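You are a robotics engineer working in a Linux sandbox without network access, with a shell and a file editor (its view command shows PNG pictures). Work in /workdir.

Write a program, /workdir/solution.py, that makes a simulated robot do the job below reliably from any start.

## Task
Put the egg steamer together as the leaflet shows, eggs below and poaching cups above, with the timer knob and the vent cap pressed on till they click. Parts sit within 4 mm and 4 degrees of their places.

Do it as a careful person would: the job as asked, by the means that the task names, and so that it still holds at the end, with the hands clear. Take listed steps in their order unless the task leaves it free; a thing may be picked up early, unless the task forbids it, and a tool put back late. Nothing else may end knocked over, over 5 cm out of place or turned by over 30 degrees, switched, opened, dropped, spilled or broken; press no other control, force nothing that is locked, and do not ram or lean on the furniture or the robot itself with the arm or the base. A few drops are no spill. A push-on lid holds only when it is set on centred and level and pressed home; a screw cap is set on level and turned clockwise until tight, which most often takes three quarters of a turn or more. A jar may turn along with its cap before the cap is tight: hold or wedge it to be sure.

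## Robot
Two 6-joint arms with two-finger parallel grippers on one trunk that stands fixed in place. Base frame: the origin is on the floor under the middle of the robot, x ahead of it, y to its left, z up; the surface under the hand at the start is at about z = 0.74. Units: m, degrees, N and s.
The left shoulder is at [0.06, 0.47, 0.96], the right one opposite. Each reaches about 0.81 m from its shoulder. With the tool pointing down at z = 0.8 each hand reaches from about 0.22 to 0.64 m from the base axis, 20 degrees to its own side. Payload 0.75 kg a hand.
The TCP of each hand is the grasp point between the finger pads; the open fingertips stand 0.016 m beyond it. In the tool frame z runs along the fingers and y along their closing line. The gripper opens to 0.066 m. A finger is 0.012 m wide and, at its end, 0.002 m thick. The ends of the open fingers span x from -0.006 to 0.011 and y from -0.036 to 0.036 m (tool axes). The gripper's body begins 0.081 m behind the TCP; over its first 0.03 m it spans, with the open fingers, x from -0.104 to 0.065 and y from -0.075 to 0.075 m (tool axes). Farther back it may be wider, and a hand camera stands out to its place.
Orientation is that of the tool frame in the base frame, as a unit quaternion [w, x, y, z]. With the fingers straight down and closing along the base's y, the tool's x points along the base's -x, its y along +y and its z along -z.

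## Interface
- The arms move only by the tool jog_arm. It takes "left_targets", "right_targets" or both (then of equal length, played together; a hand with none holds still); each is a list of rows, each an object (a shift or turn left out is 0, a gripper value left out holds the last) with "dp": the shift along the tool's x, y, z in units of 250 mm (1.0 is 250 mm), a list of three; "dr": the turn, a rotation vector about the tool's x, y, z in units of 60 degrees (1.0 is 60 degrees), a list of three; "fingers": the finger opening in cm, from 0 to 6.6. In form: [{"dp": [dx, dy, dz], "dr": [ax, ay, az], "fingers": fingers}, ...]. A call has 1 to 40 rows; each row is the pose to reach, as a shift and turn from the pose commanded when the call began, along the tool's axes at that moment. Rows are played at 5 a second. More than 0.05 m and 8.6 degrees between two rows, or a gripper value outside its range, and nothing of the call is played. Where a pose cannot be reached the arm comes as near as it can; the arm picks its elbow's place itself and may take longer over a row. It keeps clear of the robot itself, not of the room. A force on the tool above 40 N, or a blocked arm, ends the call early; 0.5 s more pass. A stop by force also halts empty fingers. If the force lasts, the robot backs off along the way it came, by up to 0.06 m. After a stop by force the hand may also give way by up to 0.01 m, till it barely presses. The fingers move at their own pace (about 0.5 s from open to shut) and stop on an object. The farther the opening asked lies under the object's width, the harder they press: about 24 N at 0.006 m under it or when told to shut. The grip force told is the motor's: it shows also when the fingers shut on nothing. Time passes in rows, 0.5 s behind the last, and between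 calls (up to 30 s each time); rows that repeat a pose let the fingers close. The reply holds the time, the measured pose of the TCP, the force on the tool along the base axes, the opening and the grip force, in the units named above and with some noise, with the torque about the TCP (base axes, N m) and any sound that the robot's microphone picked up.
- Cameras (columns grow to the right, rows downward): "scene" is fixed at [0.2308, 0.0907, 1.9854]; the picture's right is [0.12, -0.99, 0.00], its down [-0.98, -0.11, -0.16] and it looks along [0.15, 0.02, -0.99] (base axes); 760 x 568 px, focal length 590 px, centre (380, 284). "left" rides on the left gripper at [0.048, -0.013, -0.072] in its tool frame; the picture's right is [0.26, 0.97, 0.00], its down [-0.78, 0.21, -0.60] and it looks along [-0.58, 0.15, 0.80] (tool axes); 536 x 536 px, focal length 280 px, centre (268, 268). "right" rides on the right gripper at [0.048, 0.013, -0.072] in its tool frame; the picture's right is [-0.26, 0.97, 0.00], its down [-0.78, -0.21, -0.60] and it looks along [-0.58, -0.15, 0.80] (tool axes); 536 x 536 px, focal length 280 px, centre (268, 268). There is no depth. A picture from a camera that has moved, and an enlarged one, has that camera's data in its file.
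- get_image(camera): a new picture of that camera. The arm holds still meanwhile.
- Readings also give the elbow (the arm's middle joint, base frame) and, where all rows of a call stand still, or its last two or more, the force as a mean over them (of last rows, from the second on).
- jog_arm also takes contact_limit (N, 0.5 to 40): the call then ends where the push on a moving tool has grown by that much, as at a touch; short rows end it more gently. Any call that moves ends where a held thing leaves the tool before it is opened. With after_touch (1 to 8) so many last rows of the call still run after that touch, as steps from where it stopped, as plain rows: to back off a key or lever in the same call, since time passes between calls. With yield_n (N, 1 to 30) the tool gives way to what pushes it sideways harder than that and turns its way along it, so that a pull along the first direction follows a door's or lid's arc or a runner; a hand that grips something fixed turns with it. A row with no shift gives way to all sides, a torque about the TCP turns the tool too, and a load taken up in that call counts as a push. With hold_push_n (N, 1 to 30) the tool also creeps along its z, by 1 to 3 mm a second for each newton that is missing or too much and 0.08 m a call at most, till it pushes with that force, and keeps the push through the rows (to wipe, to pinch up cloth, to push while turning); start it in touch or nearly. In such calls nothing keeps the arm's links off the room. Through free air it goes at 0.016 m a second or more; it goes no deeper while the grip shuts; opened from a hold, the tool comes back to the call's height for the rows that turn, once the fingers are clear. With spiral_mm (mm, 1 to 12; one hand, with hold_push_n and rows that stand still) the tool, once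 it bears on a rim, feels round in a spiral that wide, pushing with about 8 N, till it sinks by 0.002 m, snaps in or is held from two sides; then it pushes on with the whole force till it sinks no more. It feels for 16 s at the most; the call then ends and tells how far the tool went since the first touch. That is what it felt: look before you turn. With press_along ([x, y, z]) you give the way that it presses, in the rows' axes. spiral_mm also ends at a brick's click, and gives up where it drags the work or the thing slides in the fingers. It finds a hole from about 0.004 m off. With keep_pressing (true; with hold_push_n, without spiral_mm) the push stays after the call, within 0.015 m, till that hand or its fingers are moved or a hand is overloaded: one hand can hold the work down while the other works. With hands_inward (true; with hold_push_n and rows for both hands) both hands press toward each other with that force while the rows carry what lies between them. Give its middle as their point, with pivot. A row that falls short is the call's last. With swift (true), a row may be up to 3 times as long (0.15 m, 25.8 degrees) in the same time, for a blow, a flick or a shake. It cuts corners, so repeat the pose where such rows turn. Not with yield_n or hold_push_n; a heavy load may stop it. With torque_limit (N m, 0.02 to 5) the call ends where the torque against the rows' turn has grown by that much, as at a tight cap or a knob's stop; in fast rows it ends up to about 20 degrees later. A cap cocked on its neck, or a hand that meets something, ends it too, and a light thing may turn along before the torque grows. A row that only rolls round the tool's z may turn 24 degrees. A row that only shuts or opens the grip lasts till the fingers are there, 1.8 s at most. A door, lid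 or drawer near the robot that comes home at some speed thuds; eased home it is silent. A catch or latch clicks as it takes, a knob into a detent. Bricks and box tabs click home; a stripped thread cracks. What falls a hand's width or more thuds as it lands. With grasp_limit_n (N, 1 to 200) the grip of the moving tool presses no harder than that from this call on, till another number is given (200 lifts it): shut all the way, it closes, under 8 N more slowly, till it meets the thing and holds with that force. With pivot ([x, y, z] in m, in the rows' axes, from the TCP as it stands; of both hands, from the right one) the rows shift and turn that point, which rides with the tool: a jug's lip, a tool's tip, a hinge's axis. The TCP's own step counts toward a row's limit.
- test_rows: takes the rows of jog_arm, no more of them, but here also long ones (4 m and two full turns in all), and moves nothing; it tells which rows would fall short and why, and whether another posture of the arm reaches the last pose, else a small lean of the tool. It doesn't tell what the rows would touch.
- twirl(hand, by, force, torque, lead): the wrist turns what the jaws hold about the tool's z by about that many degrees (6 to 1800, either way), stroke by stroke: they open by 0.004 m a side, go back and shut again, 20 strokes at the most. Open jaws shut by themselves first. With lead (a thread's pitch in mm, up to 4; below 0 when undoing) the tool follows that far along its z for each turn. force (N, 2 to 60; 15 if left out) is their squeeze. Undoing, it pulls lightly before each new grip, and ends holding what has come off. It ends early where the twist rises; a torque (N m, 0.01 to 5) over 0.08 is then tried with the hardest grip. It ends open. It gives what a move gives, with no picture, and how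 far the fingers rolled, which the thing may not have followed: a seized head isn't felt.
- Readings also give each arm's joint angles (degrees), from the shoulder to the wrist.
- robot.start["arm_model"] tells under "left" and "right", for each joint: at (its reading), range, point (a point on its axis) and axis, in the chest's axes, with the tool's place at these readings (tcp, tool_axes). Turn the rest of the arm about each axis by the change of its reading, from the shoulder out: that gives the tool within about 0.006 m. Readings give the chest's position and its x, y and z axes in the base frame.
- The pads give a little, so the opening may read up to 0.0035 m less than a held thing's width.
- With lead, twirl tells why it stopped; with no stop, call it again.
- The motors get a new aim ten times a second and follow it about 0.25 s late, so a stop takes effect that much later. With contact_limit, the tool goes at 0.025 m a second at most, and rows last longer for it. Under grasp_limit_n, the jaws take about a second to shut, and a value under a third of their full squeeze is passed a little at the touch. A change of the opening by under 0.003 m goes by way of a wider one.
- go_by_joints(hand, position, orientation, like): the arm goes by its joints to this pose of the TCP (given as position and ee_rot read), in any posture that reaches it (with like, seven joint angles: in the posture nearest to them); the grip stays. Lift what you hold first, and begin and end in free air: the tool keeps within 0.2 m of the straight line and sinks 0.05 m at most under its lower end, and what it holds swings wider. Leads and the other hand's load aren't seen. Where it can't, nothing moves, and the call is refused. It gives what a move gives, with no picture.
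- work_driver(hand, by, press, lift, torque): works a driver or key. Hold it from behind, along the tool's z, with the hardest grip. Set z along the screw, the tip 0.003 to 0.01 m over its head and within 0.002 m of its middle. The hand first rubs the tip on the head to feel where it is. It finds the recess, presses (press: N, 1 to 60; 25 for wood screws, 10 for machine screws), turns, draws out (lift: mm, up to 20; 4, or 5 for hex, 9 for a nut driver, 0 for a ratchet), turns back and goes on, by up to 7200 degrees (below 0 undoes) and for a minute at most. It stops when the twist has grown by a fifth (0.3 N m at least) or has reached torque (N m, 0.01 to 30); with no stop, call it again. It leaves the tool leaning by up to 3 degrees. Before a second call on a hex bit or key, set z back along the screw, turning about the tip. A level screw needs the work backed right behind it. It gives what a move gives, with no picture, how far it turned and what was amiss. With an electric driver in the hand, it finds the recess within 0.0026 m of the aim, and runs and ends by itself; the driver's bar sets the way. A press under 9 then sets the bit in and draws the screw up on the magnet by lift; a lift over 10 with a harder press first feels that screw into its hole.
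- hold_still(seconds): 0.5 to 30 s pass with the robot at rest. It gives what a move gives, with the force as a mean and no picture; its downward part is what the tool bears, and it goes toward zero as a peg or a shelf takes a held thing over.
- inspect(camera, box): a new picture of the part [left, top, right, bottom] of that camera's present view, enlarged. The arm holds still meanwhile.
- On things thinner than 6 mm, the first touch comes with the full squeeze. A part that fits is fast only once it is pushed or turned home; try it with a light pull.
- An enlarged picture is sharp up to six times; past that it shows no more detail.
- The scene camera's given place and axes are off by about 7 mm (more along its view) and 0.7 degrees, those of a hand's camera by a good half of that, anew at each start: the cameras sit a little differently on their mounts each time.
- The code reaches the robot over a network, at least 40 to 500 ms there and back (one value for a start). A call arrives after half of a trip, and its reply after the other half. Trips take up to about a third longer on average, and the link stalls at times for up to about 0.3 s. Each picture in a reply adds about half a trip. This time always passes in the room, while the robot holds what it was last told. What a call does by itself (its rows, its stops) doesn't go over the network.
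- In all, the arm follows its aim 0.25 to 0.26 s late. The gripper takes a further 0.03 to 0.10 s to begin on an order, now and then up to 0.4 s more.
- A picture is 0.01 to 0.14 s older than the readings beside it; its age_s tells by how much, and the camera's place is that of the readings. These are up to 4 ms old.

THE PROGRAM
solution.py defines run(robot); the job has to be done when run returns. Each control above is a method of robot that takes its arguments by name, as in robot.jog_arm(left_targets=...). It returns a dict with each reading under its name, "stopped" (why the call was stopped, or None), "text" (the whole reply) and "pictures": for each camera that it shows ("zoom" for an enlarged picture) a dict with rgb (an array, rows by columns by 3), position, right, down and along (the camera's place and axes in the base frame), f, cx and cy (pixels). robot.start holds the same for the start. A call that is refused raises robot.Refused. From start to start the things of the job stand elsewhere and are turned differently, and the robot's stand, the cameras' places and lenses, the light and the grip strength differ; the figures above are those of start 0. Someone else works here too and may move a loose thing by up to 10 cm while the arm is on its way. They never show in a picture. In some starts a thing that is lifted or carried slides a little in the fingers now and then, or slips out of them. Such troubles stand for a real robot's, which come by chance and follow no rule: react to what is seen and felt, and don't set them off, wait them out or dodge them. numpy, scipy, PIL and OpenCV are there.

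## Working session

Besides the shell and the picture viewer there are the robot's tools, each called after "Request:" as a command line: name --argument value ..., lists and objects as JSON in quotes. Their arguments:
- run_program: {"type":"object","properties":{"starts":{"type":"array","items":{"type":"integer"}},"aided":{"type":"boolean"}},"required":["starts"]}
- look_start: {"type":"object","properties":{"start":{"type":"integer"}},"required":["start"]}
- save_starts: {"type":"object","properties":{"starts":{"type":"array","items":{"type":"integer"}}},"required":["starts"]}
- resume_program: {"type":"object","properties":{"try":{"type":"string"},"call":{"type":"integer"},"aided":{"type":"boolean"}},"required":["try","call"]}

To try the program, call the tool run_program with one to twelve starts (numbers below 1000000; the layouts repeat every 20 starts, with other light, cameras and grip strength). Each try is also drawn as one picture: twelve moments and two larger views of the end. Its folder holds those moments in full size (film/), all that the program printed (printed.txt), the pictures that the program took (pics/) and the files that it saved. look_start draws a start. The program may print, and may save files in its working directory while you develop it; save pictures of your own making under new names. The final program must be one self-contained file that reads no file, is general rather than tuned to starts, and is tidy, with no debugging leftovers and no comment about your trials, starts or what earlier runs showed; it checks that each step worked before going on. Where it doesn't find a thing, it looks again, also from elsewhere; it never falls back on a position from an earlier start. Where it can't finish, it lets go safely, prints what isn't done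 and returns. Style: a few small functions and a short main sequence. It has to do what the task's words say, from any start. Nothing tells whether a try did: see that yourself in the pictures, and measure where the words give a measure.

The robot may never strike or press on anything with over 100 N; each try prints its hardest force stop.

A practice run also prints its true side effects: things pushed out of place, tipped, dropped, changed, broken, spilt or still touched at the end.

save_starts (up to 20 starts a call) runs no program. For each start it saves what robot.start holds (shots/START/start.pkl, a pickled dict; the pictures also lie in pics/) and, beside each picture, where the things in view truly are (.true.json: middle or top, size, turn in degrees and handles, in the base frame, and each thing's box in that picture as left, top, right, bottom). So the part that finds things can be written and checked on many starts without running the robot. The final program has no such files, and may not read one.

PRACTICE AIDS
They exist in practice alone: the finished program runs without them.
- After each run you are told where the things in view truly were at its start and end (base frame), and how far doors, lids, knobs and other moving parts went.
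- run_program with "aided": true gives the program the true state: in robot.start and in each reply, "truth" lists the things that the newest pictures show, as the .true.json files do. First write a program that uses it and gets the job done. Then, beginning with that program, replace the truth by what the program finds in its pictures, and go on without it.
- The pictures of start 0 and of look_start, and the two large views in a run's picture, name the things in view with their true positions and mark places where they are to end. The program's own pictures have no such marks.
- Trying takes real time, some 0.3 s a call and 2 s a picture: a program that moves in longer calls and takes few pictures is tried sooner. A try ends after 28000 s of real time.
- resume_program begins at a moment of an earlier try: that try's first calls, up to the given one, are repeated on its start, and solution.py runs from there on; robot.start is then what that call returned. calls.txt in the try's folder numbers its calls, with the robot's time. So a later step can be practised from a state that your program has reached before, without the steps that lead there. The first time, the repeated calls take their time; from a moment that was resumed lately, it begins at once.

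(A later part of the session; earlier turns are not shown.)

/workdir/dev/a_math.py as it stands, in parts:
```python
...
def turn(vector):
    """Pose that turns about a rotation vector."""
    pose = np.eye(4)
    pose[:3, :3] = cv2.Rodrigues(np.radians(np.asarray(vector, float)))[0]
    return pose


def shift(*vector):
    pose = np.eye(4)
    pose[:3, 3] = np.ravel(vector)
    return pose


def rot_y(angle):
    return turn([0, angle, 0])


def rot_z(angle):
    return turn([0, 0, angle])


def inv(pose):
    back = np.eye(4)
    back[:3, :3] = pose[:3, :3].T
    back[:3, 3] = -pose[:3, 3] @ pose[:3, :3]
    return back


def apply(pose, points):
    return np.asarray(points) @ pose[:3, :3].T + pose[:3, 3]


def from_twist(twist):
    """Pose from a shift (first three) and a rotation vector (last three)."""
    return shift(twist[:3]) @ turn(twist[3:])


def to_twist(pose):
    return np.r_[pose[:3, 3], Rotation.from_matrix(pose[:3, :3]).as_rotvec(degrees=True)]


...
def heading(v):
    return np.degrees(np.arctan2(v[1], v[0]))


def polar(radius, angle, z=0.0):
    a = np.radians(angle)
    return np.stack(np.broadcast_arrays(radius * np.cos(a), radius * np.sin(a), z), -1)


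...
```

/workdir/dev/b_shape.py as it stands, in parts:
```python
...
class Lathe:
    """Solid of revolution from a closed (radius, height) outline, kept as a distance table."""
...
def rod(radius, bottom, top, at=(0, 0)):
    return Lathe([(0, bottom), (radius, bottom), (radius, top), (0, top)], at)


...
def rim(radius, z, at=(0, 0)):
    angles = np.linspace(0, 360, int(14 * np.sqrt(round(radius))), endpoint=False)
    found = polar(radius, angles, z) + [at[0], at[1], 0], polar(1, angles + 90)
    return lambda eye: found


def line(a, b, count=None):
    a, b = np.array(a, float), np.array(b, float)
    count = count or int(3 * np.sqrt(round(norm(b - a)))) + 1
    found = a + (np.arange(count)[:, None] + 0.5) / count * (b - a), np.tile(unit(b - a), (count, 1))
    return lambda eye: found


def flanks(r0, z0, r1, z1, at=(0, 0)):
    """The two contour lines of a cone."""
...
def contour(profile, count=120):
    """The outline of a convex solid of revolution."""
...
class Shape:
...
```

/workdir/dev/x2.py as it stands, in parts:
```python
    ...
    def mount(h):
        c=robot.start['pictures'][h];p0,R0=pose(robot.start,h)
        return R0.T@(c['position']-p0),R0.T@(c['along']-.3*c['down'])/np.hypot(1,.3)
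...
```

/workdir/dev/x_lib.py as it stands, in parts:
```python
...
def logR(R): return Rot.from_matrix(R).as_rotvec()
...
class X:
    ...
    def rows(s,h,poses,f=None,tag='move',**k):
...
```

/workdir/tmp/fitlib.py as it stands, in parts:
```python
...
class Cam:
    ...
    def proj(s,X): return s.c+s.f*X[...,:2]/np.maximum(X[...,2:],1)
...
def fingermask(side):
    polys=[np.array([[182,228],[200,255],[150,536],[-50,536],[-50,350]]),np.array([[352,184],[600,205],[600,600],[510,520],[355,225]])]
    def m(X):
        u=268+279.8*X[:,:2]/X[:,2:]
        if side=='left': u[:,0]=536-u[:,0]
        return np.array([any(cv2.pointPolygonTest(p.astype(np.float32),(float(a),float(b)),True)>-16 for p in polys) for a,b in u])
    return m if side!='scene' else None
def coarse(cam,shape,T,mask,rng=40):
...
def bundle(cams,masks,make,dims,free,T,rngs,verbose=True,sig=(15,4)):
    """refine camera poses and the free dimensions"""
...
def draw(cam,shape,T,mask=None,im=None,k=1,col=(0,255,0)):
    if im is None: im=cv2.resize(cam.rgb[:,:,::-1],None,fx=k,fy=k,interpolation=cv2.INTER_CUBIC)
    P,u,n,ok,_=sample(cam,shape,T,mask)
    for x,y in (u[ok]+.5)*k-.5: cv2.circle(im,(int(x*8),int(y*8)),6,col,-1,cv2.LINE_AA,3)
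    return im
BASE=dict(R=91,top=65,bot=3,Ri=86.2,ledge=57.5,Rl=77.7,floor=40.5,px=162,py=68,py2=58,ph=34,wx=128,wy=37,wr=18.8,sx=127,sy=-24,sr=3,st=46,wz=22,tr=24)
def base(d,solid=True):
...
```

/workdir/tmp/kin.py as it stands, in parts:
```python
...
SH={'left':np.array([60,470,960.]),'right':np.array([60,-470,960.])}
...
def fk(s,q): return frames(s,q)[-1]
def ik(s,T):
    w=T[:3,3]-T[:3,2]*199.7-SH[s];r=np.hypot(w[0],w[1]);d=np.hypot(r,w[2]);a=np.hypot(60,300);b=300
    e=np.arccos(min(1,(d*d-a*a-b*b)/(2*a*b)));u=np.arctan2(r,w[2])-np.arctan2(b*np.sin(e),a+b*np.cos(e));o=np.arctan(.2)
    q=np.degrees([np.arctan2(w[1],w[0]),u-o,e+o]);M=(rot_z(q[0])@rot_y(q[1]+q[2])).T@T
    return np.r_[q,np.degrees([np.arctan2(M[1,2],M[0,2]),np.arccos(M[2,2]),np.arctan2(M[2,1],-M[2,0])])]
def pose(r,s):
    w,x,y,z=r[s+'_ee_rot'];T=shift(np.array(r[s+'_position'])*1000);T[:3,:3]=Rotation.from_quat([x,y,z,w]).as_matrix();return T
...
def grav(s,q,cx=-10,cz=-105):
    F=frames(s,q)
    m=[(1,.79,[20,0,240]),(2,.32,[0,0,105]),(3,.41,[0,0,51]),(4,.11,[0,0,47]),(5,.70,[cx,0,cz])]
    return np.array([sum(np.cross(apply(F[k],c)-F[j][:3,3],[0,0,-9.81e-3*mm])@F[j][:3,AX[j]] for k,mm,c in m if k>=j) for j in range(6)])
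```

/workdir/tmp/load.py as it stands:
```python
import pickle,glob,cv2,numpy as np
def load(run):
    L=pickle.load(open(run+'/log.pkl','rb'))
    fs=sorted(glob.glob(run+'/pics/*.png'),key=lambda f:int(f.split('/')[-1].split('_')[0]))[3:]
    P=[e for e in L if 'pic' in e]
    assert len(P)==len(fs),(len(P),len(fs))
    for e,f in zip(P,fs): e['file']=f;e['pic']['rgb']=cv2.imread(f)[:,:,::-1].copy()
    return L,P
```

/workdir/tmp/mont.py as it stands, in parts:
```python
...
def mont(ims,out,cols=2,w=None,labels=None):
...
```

```bash
cd /workdir; cat > tmp/f2.py <<'E'
from kin import *
E=pickle.load(open('tmp/poses1.pkl','rb'))
MT={}
for s in SH:
    Ms=[]
    for i in range(20):
        st=pickle.load(open(f'shots/{i}/start.pkl','rb'));Ms.append(inv(pose(st,s))@Cam(st['pictures'][s]).pose)
    M=Ms[0]@from_twist(np.mean([to_twist(inv(Ms[0])@m) for m in Ms],0));MT[s]=M
    print(s,to_twist(M).round(3).tolist(),np.std([to_twist(inv(M)@m) for m in Ms],0))
def fk2(s,q,l):
    return shift(SH[s])@rot_z(q[0])@rot_y(q[1])@shift(60,0,300+l[0])@rot_y(q[2])@shift(0,0,300+l[1])@rot_z(q[3])@rot_y(q[4])@rot_z(q[5])@shift(0,0,199.7)
groups=dict(mount=6,off=6,world=3,wrot=2,g=6,dir=6,len=2,sg=6,sin=12,gain=6)
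for use in (['mount','off','world'],['mount','off','world','g'],['mount','off','world','sg'],['mount','off','world','g','sg'],['mount','off','world','g','sg','dir'],['mount','off','world','g','sg','len','wrot']):
 print('==',use)
 for run in ('runs/003_start2','runs/003_start10'):
  for s in SH:
    D=[e for e in E if e['run']==run and e['cam']==s and e['res']<.2];M=MT[s]
    for e in D: e['q']=ik(s,e['told']@inv(M));e['g']=grav(s,e['q']);e['dir']=np.sign(e['q']-ik(s,pose(e['prev'],s)))
    def un(x):
        p={k:np.zeros(n) for k,n in groups.items()};i=0
        for k in use: p[k]=x[i:i+groups[k]];i+=groups[k]
        return p
    def f(x):
        p=un(x)
        return np.r_[np.ravel([to_twist(inv(shift(p['world'])@turn([*p['wrot'],0])@fk2(s,e['q']+p['off']+p['g']*e['g']+p['dir']*e['dir']+p['sg']*np.tanh(e['g']/[1,1,1,.03,.03,.01]),p['len']))@e['true']@inv(shift(x[:3])@M@turn(x[3:6])))*[1,1,1,3,3,3] for e in D]),x[:3]/10,p['world']*.5,x*.03]
    r=least_squares(f,np.zeros(sum(groups[k] for k in use)));print('rms',r.fun[:6*len(D)].reshape(-1,6).std(0)/[1,1,1,3,3,3],*([f'{k}{un(r.x)[k]}' for k in use] if len(use)==4 and use[-1]=='g' else [un(r.x)[use[-1]]]))
E
python3 tmp/f2.py
```

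```text
left [48.56, -12.565, -72.413, -31.156, -23.982, 72.397] [0.56 0.43 0.23 0.06 0.07 0.05]
right [48.158, 12.486, -72.372, -25.704, -33.361, 100.805] [0.51 0.34 0.27 0.07 0.05 0.06]
== ['mount', 'off', 'world']
rms [0.37 0.45 0.15 0.06 0.08 0.06] [-4.2   2.95 -0.79]
rms [0.22 0.23 0.18 0.08 0.07 0.04] [3.1  0.65 0.78]
rms [0.28 0.54 0.34 0.09 0.08 0.06] [-5.53  1.45 -1.05]
rms [0.21 0.29 0.36 0.07 0.04 0.04] [-0.71 -1.66 -0.32]
== ['mount', 'off', 'world', 'g']
rms [0.35 0.45 0.2  0.06 0.08 0.06] mount[ 5.52 -1.43 -2.53 -0.28  0.09  0.27] off[-0.36 -0.34 -0.35  0.13 -1.82  0.1 ] world[-4.14  2.54 -1.05] g[ 0.    0.03  0.09  0.05 -0.25 -0.12]
rms [0.22 0.22 0.16 0.09 0.07 0.03] mount[ 2.75  0.76 -2.26 -0.19 -1.01  0.81] off[-0.23  0.26  0.04  0.42  1.65  1.78] world[2.97 0.49 0.94] g[-0.   -0.01 -0.08 -0.02 -0.03 -0.57]
rms [0.33 0.54 0.3  0.11 0.09 0.06] mount[ 1.38 -0.21 -5.83  0.11  0.53 -0.59] off[-1.49 -0.17 -1.02  3.27 -2.66  0.71] world[-4.96  0.82 -1.2 ] g[-0.   -0.01  0.38  0.2  -0.42 -1.2 ]
rms [0.21 0.28 0.35 0.07 0.04 0.04] mount[ 0.22 -0.02  1.8  -0.18 -0.61 -0.3 ] off[-0.51 -0.09  0.08  1.54 -0.02 -0.66] world[-0.65 -1.66 -0.37] g[ 0.   -0.   -0.03 -0.04 -0.24 -0.1 ]
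== ['mount', 'off', 'world', 'sg']
rms [0.38 0.43 0.15 0.06 0.09 0.06] [-0.    0.04 -0.11 -0.03  0.93  0.01]
rms [0.22 0.22 0.18 0.08 0.07 0.03] [-0.    0.06 -1.24  0.   -1.5  -0.01]
rms [0.28 0.55 0.33 0.09 0.08 0.06] [ 0.   -0.02  3.97  0.01 -0.35 -0.04]
rms [0.2  0.29 0.35 0.07 0.04 0.04] [-0.   -0.07 -0.39 -0.   -3.18  0.  ]
== ['mount', 'off', 'world', 'g', 'sg']
rms [0.37 0.44 0.2  0.07 0.07 0.05] [-0.   -0.17 -0.19 -0.07  2.37  0.11]
rms [0.21 0.22 0.16 0.09 0.07 0.03] [-0.    0.13  0.05 -0.01 -1.26 -0.03]
rms [0.34 0.54 0.3  0.11 0.09 0.06] [ 0.   -0.13 -1.   -0.01  1.48 -0.1 ]
rms [0.2  0.28 0.35 0.07 0.04 0.03] [-0.   -0.07  0.21  0.03 -1.71  0.02]
== ['mount', 'off', 'world', 'g', 'sg', 'dir']
rms [0.31 0.4  0.19 0.08 0.07 0.04] [0.02 0.01 0.01 0.01 0.09 0.04]
rms [0.17 0.23 0.16 0.09 0.07 0.04] [-0.01  0.01 -0.    0.01 -0.01 -0.  ]
rms [0.33 0.53 0.3  0.11 0.09 0.05] [-0.    0.    0.01 -0.    0.01  0.02]
rms [0.18 0.27 0.32 0.07 0.04 0.03] [-0.01  0.   -0.05 -0.   -0.03 -0.02]
== ['mount', 'off', 'world', 'g', 'sg', 'len', 'wrot']
rms [0.32 0.3  0.16 0.05 0.08 0.07] [-0.14 -0.14]
rms [0.18 0.18 0.11 0.06 0.06 0.03] [-0.05  0.22]
rms [0.32 0.48 0.25 0.08 0.09 0.05] [-0.16 -0.36]
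rms [0.14 0.25 0.23 0.07 0.04 0.03] [0.1  0.03]
```

```bash
cd /workdir
cat > tmp/cal10.py <<'E'
from kin import *
MT={'left':from_twist([48.4,-12.7,-72.4,-31.156,-23.982,72.397]),'right':from_twist([48.3,12.7,-72.3,-25.704,-33.361,100.805])}
E=pickle.load(open('/workdir/tmp/poses1.pkl','rb'));CAL={}
def truetool(s,T,x): return shift(x[12:15])@fk(s,ik(s,T)+x[6:12])
def truecam(s,told,x): return truetool(s,told@inv(MT[s]),x)@shift(x[:3])@MT[s]@turn(x[3:6])
for run in (2,10):
  for s in SH:
    D=[e for e in E if e['run'].endswith(f'start{run}') and e['cam']==s and e['res']<.2]
    CAL[run,s]=least_squares(lambda x:np.r_[np.ravel([to_twist(inv(truecam(s,e['told'],x))@e['true'])*[1,1,1,4,4,4] for e in D])/.3,x/np.repeat([4,.4,2,3,4],3)],np.zeros(15)).x
def cam10(e,run=10):
    c=Cam(e['pic'])
    if e['cam']!='scene': c.pose=truecam(e['cam'],c.told,CAL[run,e['cam']]);c.told=c.pose.copy()
    return c
E
cat > tmp/f3.py <<'E'
from cal10 import *
L,P=load('runs/004_start10')
def mk(f):
    def g(d,solid=True):
        o,e,c=f(type('D',(),d))
        return Shape([Lathe(o)],e,[rod(*a) for a in c]) if solid else Shape([],e)
    return g
@mk
def tier(D):
    H=[polar(D.hc,a+D.ha)[:2] for a in (0,90,180,270)]
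    return [(0,D.b),(D.R,D.b),(D.R,D.t),(D.Ri,D.t),(D.Ri,D.t-6),(D.Rl,D.t-6),(D.Rl,D.d),(D.s,D.d),(D.s,D.k0),(D.k,D.k0),(D.k,D.top),(0,D.top)],[rim(D.R,D.b),rim(D.R,D.t),rim(D.Ri,D.t),rim(D.Rl,D.d),flanks(D.s,D.d,D.s,D.k0),flanks(D.k,D.k0,D.k,D.top),rim(D.k,D.top),rim(D.k,D.k0)]+[rim(D.hr,D.d,h) for h in H],[(D.hr,D.d-8,30,h) for h in H]
@mk
def rack(D):
    H=[polar(D.hc,a+D.ha)[:2] for a in range(0,360,72)]
    return [(0,D.b),(D.R,D.b),(D.R,D.d),(D.s,D.d),(D.s,D.k0),(D.k,D.k0),(D.k,D.top),(0,D.top)],[rim(D.R,D.b),rim(D.R,D.d),flanks(D.s,D.d,D.s,D.k0),flanks(D.k,D.k0,D.k,D.top),rim(D.k,D.top),rim(D.k,D.k0)]+[rim(D.hr,D.d,h) for h in H]+[rim(D.hr2,D.b,h) for h in H],[(D.hr,-5,30,h) for h in H]
@mk
def cup(D): return [(0,0),(D.r0,0),(D.r1,D.h),(D.ri,D.h),(D.rf,D.f),(0,D.f)],[rim(D.r0,0),rim(D.r1,D.h),rim(D.ri,D.h),rim(D.rf,D.f),flanks(D.r0,0,D.r1,D.h)],[]
@mk
def cap(D): return [(0,0),(D.r,0),(D.r,D.h1),(D.r1,D.h),(0,D.h)],[contour([(D.r,0),(D.r,D.h1),(D.r1,D.h)])],[]
@mk
def ring(D): return [(D.ri,0),(D.r,0),(D.r,D.h),(D.ri,D.h)],[rim(D.r,0),rim(D.r,D.h),rim(D.ri,D.h),rim(D.ri,0),flanks(D.r,0,D.r,D.h)],[]
ims=[]
def job(f,d,fixed,T,idx,show):
    cams=[cam10(P[i]) for i in idx];masks=[fingermask(P[i]['cam']) for i in idx]
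    bundle(cams,masks,f,d,[k for k in d if k not in fixed],T,[24,20,16,16,12,12,10,8,8,6,6,4,4,3,3],sig=(.1,.03))
    print([to_twist(inv(inv(c.told)@T)@inv(c.pose)@T).round(1).tolist() for c in cams[1::2]])
    for j in show: ims.append(draw(cams[j],f(d),T,masks[j]))
if __name__=='__main__':
    job(tier,dict(b=0,R=91,t=16,Ri=86.3,Rl=79,d=16,s=6,k=8,k0=44,top=56,hc=50,hr=19,ha=0),[],shift(367,-330,750)@rot_z(-90),range(8,14),[1,5])
    job(rack,dict(b=8,R=75,d=12,s=5,k=8,k0=50,top=62,hc=50,hr=16,hr2=16,ha=18),[],shift(341,357,750)@rot_z(20),range(28,34),[1,5])
    job(cup,dict(r0=18,r1=20,ri=18.5,h=60,rf=16.5,f=2),[],shift(376,-120,750),range(18,24),[5])
    job(cup,dict(r0=18,r1=24,ri=22.5,h=30,rf=16.5,f=2),[],shift(304,205,750),range(38,44),[5])
    job(cap,dict(r=14,r1=13,h=16,h1=15),['h'],shift(521,-212,740),range(24,28),[3])
    job(ring,dict(r=85,ri=82,h=60),[],shift(580,311,750),range(34,38),[3])
    mont(ims,'tmp/a.png',4,450)
E
rm tmp/a.png; time python3 tmp/f3.py
```

```text
[0.08 0.09 0.11 0.11 0.17 0.12]
b=7.04(0.07), R=90.95(0.03), t=18.08(0.07), Ri=86.22(0.02), Rl=78.47(0.02), d=17.02(0.07), s=5.75(0.03), k=8.15(0.02), k0=41.94(0.12), top=55.80(0.07), hc=49.94(0.02), hr=21.29(0.01), ha=-0.16(0.02)
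[[0.3, 0.0, 0.1, -0.0, 0.0, 0.0], [0.2, 0.2, 0.1, 0.0, 0.0, -0.0], [0.6, 0.2, -0.2, -0.0, 0.0, 0.0]]
[0.22 0.22 0.16 0.14 0.28 0.25]
b=16.11(0.08), R=74.77(0.02), d=20.11(0.07), s=5.77(0.03), k=8.56(0.02), k0=52.42(0.10), top=64.95(0.08), hc=49.22(0.02), hr=16.56(0.01), hr2=16.71(0.02), ha=17.81(0.02)
[[1.6, -0.4, -0.3, -0.1, 0.0, 0.0], [0.1, 0.1, -0.4, 0.0, 0.0, 0.0], [0.4, 1.1, 0.8, -0.2, -0.1, -0.0]]
[0.19 0.25 0.42 0.29 0.88 0.61]
r0=17.70(0.03), r1=18.44(0.01), ri=18.50(3.00), h=59.15(0.04), rf=16.50(3.00), f=-0.15(0.06)
[[0.3, -0.2, -0.2, -0.0, -0.0, 0.0], [0.5, 0.3, 0.1, -0.0, 0.0, 0.0], [0.8, -0.3, 0.5, 0.0, 0.1, -0.0]]
[0.64 1.13 0.92 1.01 0.51 1.  ]
r0=18.67(0.04), r1=23.02(0.02), ri=22.50(3.00), h=32.22(0.06), rf=16.50(3.00), f=5.93(0.09)
[[0.3, 0.6, 0.1, -0.0, 0.0, 0.0], [1.0, 0.7, 0.4, -0.0, 0.0, -0.0], [0.2, 0.6, -0.5, -0.0, 0.0, -0.0]]
[0.18 0.23 0.19 0.12]
r=13.93(0.01), r1=12.63(0.04), h1=14.73(0.04)
[[0.4, -0.4, 0.0, 0.0, 0.0, 0.0], [0.3, -0.7, 0.3, 0.0, 0.0, 0.0]]
[0.39 0.73 0.34 0.54]
r=83.29(0.03), ri=83.24(0.04), h=61.58(0.04)
[[-0.4, -0.5, 0.1, 0.0, -0.0, -0.0], [0.3, 0.1, 0.0, 0.0, 0.2, -0.0]]
real	0m5.949s
user	0m6.197s
sys	0m0.162s
```

View /workdir/tmp/a.png

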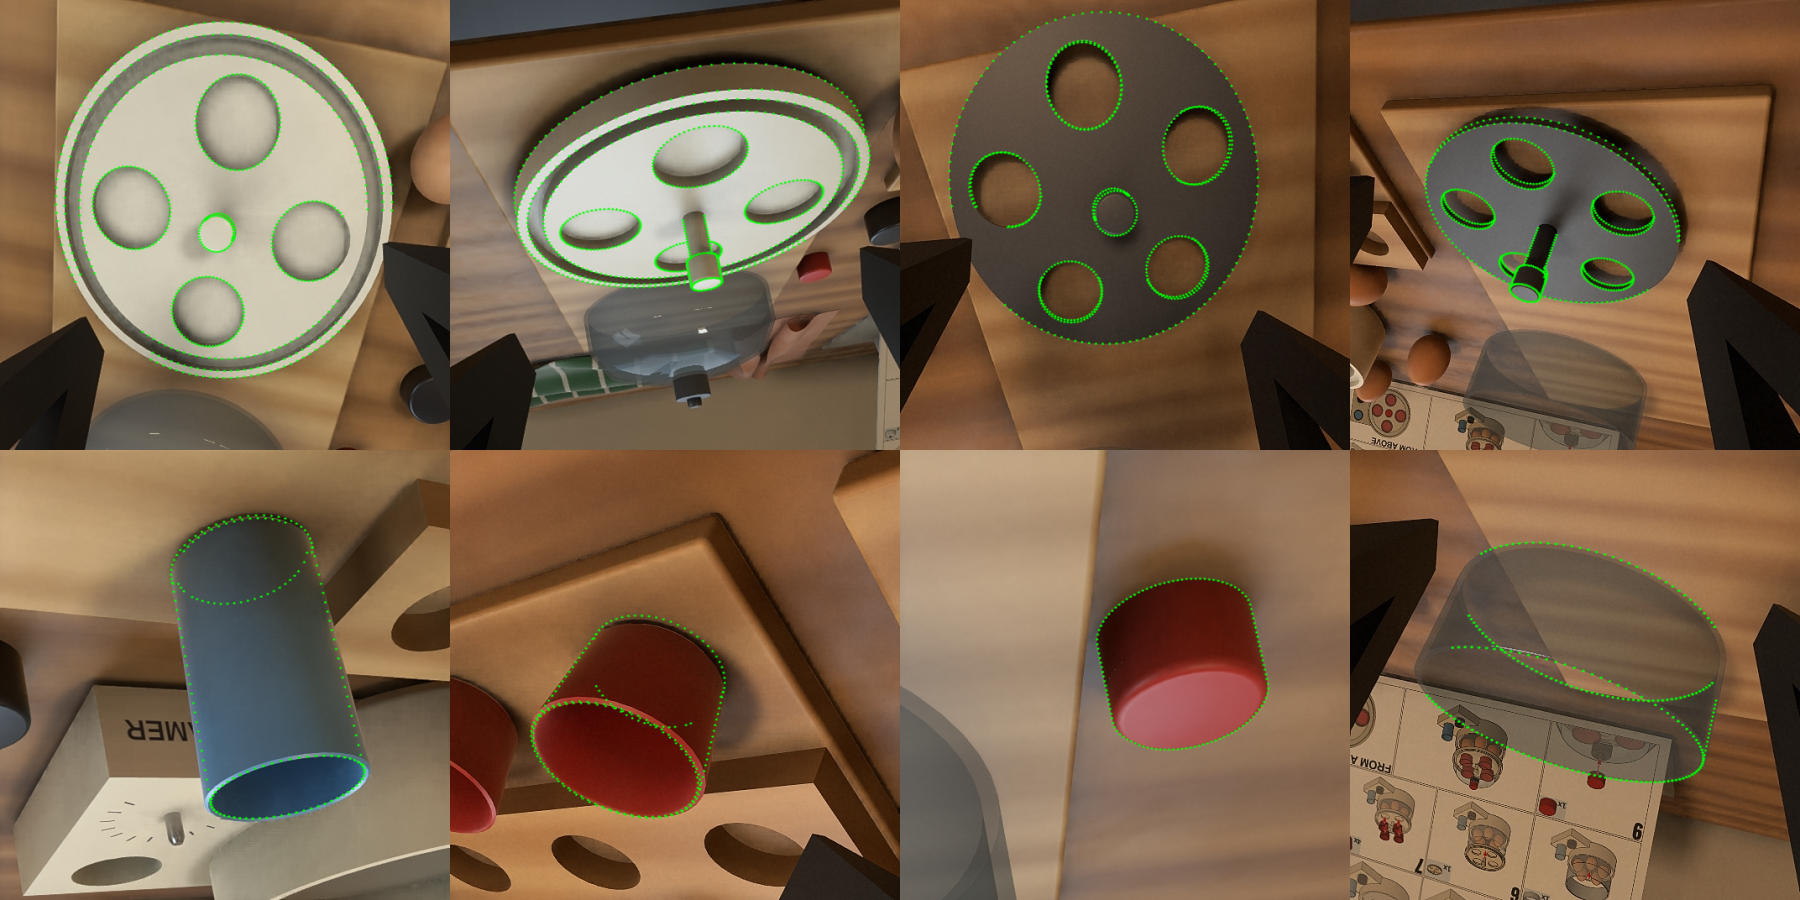

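```bash
cd /workdir; cat > tmp/f4.py <<'E'
from cal10 import *
L,P=load('runs/004_start10')
def ortho(c,T,ax,ar,zr,k,off=0,gam=.55,step=10):
    a,z=np.meshgrid(np.arange(ar[0],ar[1],1/k),np.arange(zr[0],zr[1],np.sign(zr[1]-zr[0])/k));X=np.zeros(a.shape+(3,));X[...,ax]=a;X[...,2]=z;X[...,1-ax]=off
    u=np.float32(c.proj(apply(inv(c.pose)@T,X)));im=cv2.remap(c.rgb[:,:,::-1],u[...,0],u[...,1],cv2.INTER_CUBIC)
    im=np.uint8(255*(im/255)**gam);g=im.copy()
    for v in range(-200,200,step):
        x=int((v-ar[0])*k);y=int((v-zr[0])*k*np.sign(zr[1]-zr[0]));cv2.line(g,(x,0),(x,2000),(0,255,0) if v else (0,0,255));cv2.line(g,(0,y),(2000,y),(0,255,0) if v else (0,0,255))
    im=cv2.addWeighted(im,.75,g,.25,0)
    for v in range(-200,200,2*step):
        x=int((v-ar[0])*k);y=int((v-zr[0])*k*np.sign(zr[1]-zr[0]));cv2.putText(im,str(v),(x-8,12),0,.35,(255,255,255));cv2.putText(im,str(v),(0,y+3),0,.35,(255,255,255))
    return im
if __name__=='__main__':
    ims=[]
    for i,ax,ar in ((69,0,(-115,75)),(65,1,(-85,85)),(71,1,(-85,85))):
        T=truetool('right',pose(P[i]['r'],'right'),CAL[10,'right']);print(P[i]['r']['right_gripper_width'],apply(inv(T),cam10(P[i]).pose[:3,3]))
        ims.append(ortho(cam10(P[i]),T,ax,ar,(-170,30),3.4))
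    cv2.imwrite('tmp/a.png',np.hstack(ims))
E
rm tmp/a.png; python3 tmp/f4.py
```

```text
0.0 [ -6.72 337.7  -22.56]
0.0 [-338.09   -6.03  -22.13]
0.0657 [338.31   8.7  -26.45]
```

View /workdir/tmp/a.png

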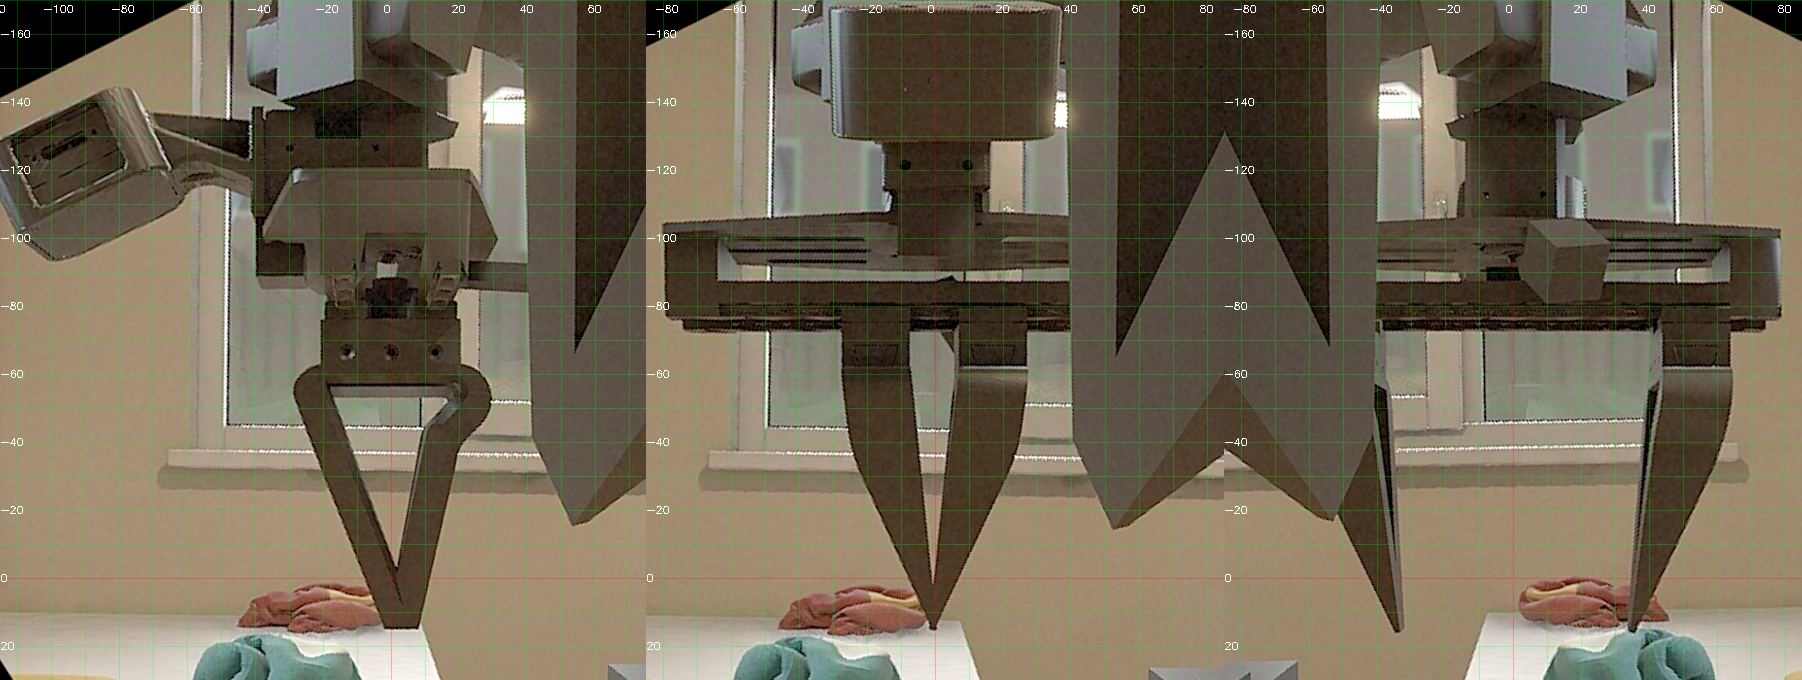

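```bash
cd /workdir
cat > dev/x3.py <<'E'
def run(robot):
    x=X(robot);out=[]
    def sync(h,q):
        p,R=fk(h,q);a=Rot.from_matrix(R).as_quat();t=x.r['time']
        x.r=robot.go_by_joints(hand=h,position=p.tolist(),orientation=[a[3],*a[:3]]);x.cmd[h]=(p,R);print(x.r['time']-t,x.r['stopped'],x.r['text'][:60])
    def both(Q):
        k={}
        for h in SH:
            p0,R0=x.cmd[h];rows=[]
            for q in Q:
                p,R=fk(h,q);rows.append(dict(dp=(R0.T@(p-p0)/.25).tolist(),dr=(np.degrees(logR(R0.T@R))/60).tolist()))
            k[h+'_targets']=rows;x.cmd[h]=(p,R)
        x.r=robot.jog_arm(**k);out.append((Q[-1],{a:b for a,b in x.r.items() if a not in('pictures','truth')}))
    for q0 in ([0,5,110,5,62,10],[0,35,62,20,70,60],[0,56,32,-10,50,150]):
        q0=np.array(q0,float)
        for h in SH: sync(h,q0)
        for d in [0,-2,-3,-3.1,-3.2,-3.3,-3.5,-4,-5,-5,-4,-3,-2,-1.9,-1.8,-1.7,-1.5,-1,0,0]:
            both([q0+d*np.array([1,1,-1,1,1,1])])
    for i in range(3):
        c=robot.get_image(camera='left')['pictures']['left'];r=robot.hold_still(seconds=1);print(c['position'],r['left_position'],r['left_joint angles'])
    pickle.dump(out,open('out.pkl','wb'))
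E
cat dev/x_lib.py dev/x3.py > solution.py
```

```text
(no output)
```

Request:
run_program --starts '[10]' --aided true

```text
start 10: the program ran to its end; ended at 67 s after 72 calls; force stops 0; side effects: none; picture: runs/005_start10/film.png
truly, at the start (base frame, m): steamer base middle [0.513, -0.008, 0.772], turned -90.0 degrees; egg rack middle [0.341, 0.357, 0.781], turned 20.0 degrees; brown egg middle [0.56, 0.17, 0.768], turned -156.0 degrees; brown egg middle [0.425, 0.162, 0.765], turned -40.0 degrees; brown egg middle [0.659, 0.039, 0.768], turned 174.0 degrees; brown egg middle [0.372, 0.007, 0.781], turned -90.0 degrees; brown egg middle [0.314, -0.219, 0.77], turned 16.0 degrees; steam ring middle [0.58, 0.311, 0.78], turned 6.0 degrees; poaching tier middle [0.367, -0.33, 0.778], turned -90.0 degrees; poaching cup middle [0.304, 0.205, 0.765], turned -90.0 degrees; poaching cup middle [0.304, 0.127, 0.765], turned -90.0 degrees; poaching cup middle [0.278, 0.034, 0.765], turned 112.0 degrees; poaching cup middle [0.261, -0.046, 0.762], turned -61.0 degrees; domed lid middle [0.563, -0.33, 0.796], turned -90.0 degrees; water beaker middle [0.376, -0.12, 0.78], turned 175.0 degrees; vent cap middle [0.521, -0.212, 0.748], turned 7.0 degrees
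truly, at the end (base frame, m): steamer base middle [0.513, -0.008, 0.772], turned -90.0 degrees; egg rack middle [0.341, 0.357, 0.781], turned 20.0 degrees; brown egg middle [0.56, 0.17, 0.768], turned -156.0 degrees; brown egg middle [0.425, 0.162, 0.765], turned -40.0 degrees; brown egg middle [0.659, 0.039, 0.768], turned 174.0 degrees; brown egg middle [0.372, 0.007, 0.781], turned -90.0 degrees; brown egg middle [0.314, -0.219, 0.77], turned 16.0 degrees; steam ring middle [0.58, 0.311, 0.78], turned 6.0 degrees; poaching tier middle [0.367, -0.33, 0.778], turned -90.0 degrees; poaching cup middle [0.304, 0.205, 0.765], turned -90.0 degrees; poaching cup middle [0.304, 0.127, 0.765], turned -90.0 degrees; poaching cup middle [0.278, 0.034, 0.765], turned 112.0 degrees; poaching cup middle [0.261, -0.046, 0.762], turned -61.0 degrees; domed lid middle [0.563, -0.33, 0.796], turned -90.0 degrees; water beaker middle [0.376, -0.12, 0.78], turned 175.0 degrees; vent cap middle [0.521, -0.212, 0.748], turned 7.0 degrees
1.8 None time: 1.8
left_position: [0.4272, 0.4837, 0.9191]
left_ee_ro
1.5999999999999999 None time: 3.4
left_position: [0.427, 0.4837, 0.9191]
left_ee_rot
1.7999999999999972 None time: 21.9
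left_position: [0.62, 0.53, 0.9395]
left_ee_rot: 
1.7000000000000028 None time: 23.6
left_position: [0.6202, 0.5306, 0.9397]
left_ee_r
2.0 None time: 42.6
left_position: [0.7715, 0.4421, 0.9252]
left_ee_r
2.0 None time: 44.6
left_position: [0.7719, 0.442, 0.9253]
left_ee_ro
[0.7532 0.4893 0.9969] [0.7726, 0.4414, 0.9261] [0.2, 56.6, 0.0, 33.3, 9.9, 49.6, -149.7]
[0.7532 0.4895 0.9968] [0.7727, 0.4415, 0.9261] [0.2, 56.6, 0.0, 33.3, 9.9, 49.6, -149.7]
[0.7533 0.4896 0.9968] [0.7728, 0.4417, 0.926] [0.2, 56.6, 0.0, 33.3, 9.9, 49.6, -149.7]
```

```bash
cd /workdir; cat > tmp/an2.py <<'E'
from kin import *
O=pickle.load(open('runs/005_start10/out.pkl','rb'))
def qq(r,s):
    q=np.delete(r[s+'_joint angles'],2)
    return q*([-1,1,1,-1,1,-1] if s=='left' else 1)
for s in SH:
    print(s,'fk-vs-pose',np.mean([to_twist(inv(fk(s,qq(r,s)))@pose(r,s)) for q,r in O],0),np.std([to_twist(inv(fk(s,qq(r,s)))@pose(r,s)) for q,r in O],0))
    for k in range(3):
        print(' g',grav(s,O[k*20][0]))
        for j in range(6 if s=='right' else 3): print('  ',j,' '.join(f'{(qq(r,s)-q)[j]*10:3.0f}' for q,r in O[k*20:k*20+20]))
E
python3 tmp/an2.py
```

```text
left fk-vs-pose [ 0.12 -0.06 -0.21  0.   -0.05 -0.06] [0.35 0.32 0.3  0.06 0.07 0.05]
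 g [ 0.    5.09  3.48 -0.04  0.1   0.01]
   0  -2   1   3   4   4   2   3   3   2   2  -2  -3  -4  -3  -3  -1  -3  -4  -3  -3
   1  15  15  15  13  13  13  14  13  13  13   3   3   3   2   4   3   4   3   4   4
   2  -1  -3  -2   0   1   0  -2  -1  -1   0   9   9  11  11   9   9   8   9   7   7
 g [ 0.    8.42  3.89 -0.16  0.17  0.02]
   0  -2   2   1   2   3   3   2   2   2   2  -3  -2  -3  -3  -3  -3  -4  -3  -2  -2
   1   5  22  22  22  22  20  22  23  20  20  10   8   7   7   6   6   7   7   6   6
   2  11  -2  -1  -1  -2   1  -1  -4   2   3  10   6   6   7   8   8   8   8   9   9
 g [ 0.   10.04  4.15  0.13  0.42  0.03]
   0  -1   0   3   3   3   4   3   2   1   0  -2  -2  -1  -1  -2  -2  -2  -3  -2  -2
   1  10  24  26  26  26  23  25  25  23  23  14   6   6   6  11   9   7   7   6   6
   2   4   6  -2  -2  -1   5   3  -1   5   4  10  10  13  13   3   5   8   9  13  14
right fk-vs-pose [ 0.21 -0.05 -0.24  0.   -0.04  0.04] [0.29 0.31 0.33 0.05 0.06 0.07]
 g [ 0.    5.09  3.48 -0.04  0.1   0.01]
   0   2   3   2   2   3   3   3   3   3   3  -3  -3  -2  -3  -2  -3  -2  -3  -2  -2
   1  14  16  15  15  15  16  13  14  13  12   3   3   1   1   4   3   3   3   4   4
   2   0  -3  -1  -1  -1  -2   0  -2   0   1   9   9  11  11   7   8  10   9   8   7
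   3  -2  -1   4   2   0   1   1  -1   2   0   0  -1  -2  -3   1   0  -2  -2  -2  -2
   4   0   3   2   2   3   4   1   5   2   1   1   1  -2  -2   3   2   0  -1   2   3
   5   3   6   2   2   3   4   5   3   0   0  -6  -5  -4  -4  -3  -4  -2  -5  -3  -2
 g [ 0.    8.42  3.89 -0.16  0.17  0.02]
   0  -2   1   1   2   2   3   2   3   2   2  -2  -2  -1  -2  -3  -2  -4  -3  -2  -2
   1   6  24  22  23  24  24  23  21  20  20  10   4   3   2   8   7   6   5   7   7
   2  11  -3  -1  -1  -2  -3  -2   0   3   3  10  13  15  16   6   7   8  11   8   8
   3   0   1   2   2   3  -2   0  -1   0  -1  -2  -2  -3  -3  -3  -4  -3  -2  -2  -2
   4  -1   4   3   3   4   5   4   3   0   0  -1  -3  -4  -5   3   2   0  -2   0   1
   5  -5   6   1   1   2   2   1   3   4   4  -4  -5  -4  -4  -2  -1  -3  -4  -3  -2
 g [ 0.   10.04  4.15  0.13  0.42  0.03]
   0  -1   1   2   3   3   3   2   2   2   2  -3  -2  -2  -2  -3  -3  -2  -3   0   0
   1   7  26  27  27  28  29  27  25  26  26  16   6   8   9   8   7   9   7   9   9
   2  10   2   0  -1  -2  -3  -3   2   0   0  10  13   9   8   8   9   5   8   5   5
   3   0   0   3   4   3   4   5   5   1   4  -1  -1  -1   2  -1  -3  -2   3  -2  -2
   4   3   2   2   4   5   6   6   2   2   2  -5  -2   3   2   1   0   4   2   5   5
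   5  -4   5   2   1   1   0  -1  -1   7  -1  -3  -2  -3  -4  -3  -3  -2  -5  -2  -1
```

```bash
cd /workdir; cat > tmp/an2.py <<'E'
from kin import *
O=pickle.load(open('runs/005_start10/out.pkl','rb'))
for s in SH:
    for k in (1,2):
        D=np.array([np.r_[(pose(r,s)-fk(s,q))[:3,3],to_twist(pose(r,s)@inv(fk(s,q)))[3:]] for q,r in O[k*20:k*20+20]])
        for j in range(3): print(s[0],k,j,' '.join(f'{v:5.1f}' for v in D[:,j]))
print('cmd z',' '.join(f'{fk(s,q)[2,3]:5.1f}' for q,r in O[40:]))
from cal10 import *
L,P=load('runs/004_start10')
for i in range(0,12): print((Cam(P[i]['pic']).pose@inv(MT['right'])-pose(P[i]['r'],'right'))[:3,3],end='')
E
python3 tmp/an2.py
```

```text
l 1 0  -4.9  -1.5  -1.4  -0.6  -1.1  -1.2  -1.2  -0.8  -0.7  -0.8  -4.3  -4.0  -4.2  -3.9  -4.0  -3.3  -4.7  -4.5  -4.3  -4.2
l 1 1  -3.5   2.1   2.1   1.2   2.4   2.9   2.7   2.4   1.9   1.8  -3.9  -2.7  -3.1  -4.2  -3.9  -3.3  -3.4  -3.9  -3.1  -2.8
l 1 2 -11.7 -20.9 -21.0 -21.2 -20.3 -20.6 -21.1 -20.3 -21.0 -20.9 -16.6 -12.0 -11.7 -11.2 -10.5 -10.6 -11.9 -12.1 -11.4 -11.4
l 2 0  -3.6  -2.0  -1.3  -1.1  -1.2  -1.4  -1.6  -1.1  -0.8  -1.3  -3.2  -3.5  -3.3  -3.0  -2.9  -3.3  -2.7  -3.2  -3.1  -3.1
l 2 1  -1.4   0.9   4.3   3.3   4.0   4.5   3.8   3.6   2.9   0.8  -3.0  -2.2  -1.9  -0.8  -2.3  -2.7  -3.4  -3.7  -2.8  -2.1
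l 2 2 -17.0 -33.9 -32.6 -32.3 -32.5 -32.4 -33.6 -32.4 -31.8 -32.2 -25.6 -15.9 -16.5 -16.7 -17.5 -16.5 -14.7 -14.8 -16.1 -16.2
r 1 0  -4.4  -1.0  -1.4  -1.4  -1.2  -1.4  -1.6  -1.6  -1.3  -1.3  -3.9  -4.1  -5.2  -5.0  -3.4  -3.6  -3.5  -4.1  -3.7  -3.6
r 1 1  -1.8   1.2   1.8   2.7   3.3   2.5   2.4   2.4   2.0   1.7  -2.2  -2.3  -2.2  -3.3  -3.7  -3.1  -4.2  -3.2  -2.4  -2.2
r 1 2 -11.8 -21.4 -21.5 -21.9 -22.0 -22.1 -21.2 -21.2 -21.0 -21.0 -15.8 -11.7 -11.4 -10.9 -11.8 -11.3 -11.2 -11.8 -11.3 -11.3
r 2 0  -4.0  -1.8  -1.1  -1.1  -0.8  -1.3  -0.9  -1.0   0.0  -0.1  -1.7  -3.1  -3.5  -3.0  -2.8  -2.8  -2.9  -3.2  -3.2  -3.1
r 2 1  -1.0   1.7   3.6   4.1   4.4   4.0   3.5   3.3   3.0   2.7  -3.0  -2.4  -2.3  -2.8  -3.6  -3.9  -3.0  -3.1  -0.7  -0.2
r 2 2 -17.4 -33.4 -33.5 -34.2 -34.4 -35.0 -32.7 -33.3 -32.8 -32.8 -25.8 -16.9 -17.3 -16.9 -15.9 -14.9 -16.1 -15.1 -16.1 -15.9
cmd z 942.4 957.9 965.6 966.4 967.2 968.0 969.5 973.4 981.3 981.3 973.4 965.6 957.9 957.1 956.3 955.5 954.0 950.1 942.4 942.4
[-0.57  0.44  0.16][-0.58  0.43  0.04][-0.62  0.87 -0.1 ][-0.62  0.87 -0.2 ][-0.51  0.76 -0.61][-0.51  0.76 -0.72][-0.6   0.72  0.02][-0.6   0.72 -0.08][-0.35  0.73  0.04][-0.36  0.62  0.04][-0.37  0.57 -0.03][-0.38  0.57 -0.04]
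```

```bash
cd /workdir
cat > tmp/f5.py <<'E'
from f4 import *
def side(i,c0,r,h,k,step=10):
    c=cam10(P[i]);T=shift(c0)@rot_z(heading(c.pose[:3,3]-c0)+90);print(i,apply(inv(T),c.pose[:3,3]))
    return ortho(c,T,0,(-r,r),(h,-12),k,gam=.8,step=step)
c=cam10(P[48]);x,y=np.meshgrid(np.arange(900,180,-1.),np.arange(560,-560,-1.),indexing='ij')
from f3 import *
T=shift(513,27.5,740)@rot_z(-90)
d=dict(BASE);d.update(py=62,py2=62,wy=34,sy=-30,sx=128,st=44,ledge=58);coarse(c,base(d),T,None,20);bundle([c],[None],base,d,[],T,[4,3,2],sig=(10,.3))
u=np.float32(c.proj(apply(inv(c.pose),np.stack([x,y,x*0+750],-1))));im=cv2.remap(c.rgb[:,:,::-1],u[...,0],u[...,1],cv2.INTER_CUBIC);g=im.copy()
for v in range(-500,1000,50):
    cv2.line(g,(560-v,0),(560-v,999),(0,255,0));cv2.line(g,(0,900-v),(1999,900-v),(0,255,0))
im=cv2.addWeighted(im,.8,g,.2,0)
for v in range(-500,1000,100): cv2.putText(im,str(v),(545-v,10),0,.4,(255,255,255));cv2.putText(im,str(v),(0,903-v),0,.4,(255,255,255))
b=cv2.imread(P[17]['file'])[::-1,::-1]
mont([im,b],'tmp/a.png',2);cv2.imwrite('tmp/a.png',cv2.imread('tmp/a.png')[:,:1120+536])
E
rm tmp/a.png; python3 tmp/f5.py
```

```text
[0.19]
```

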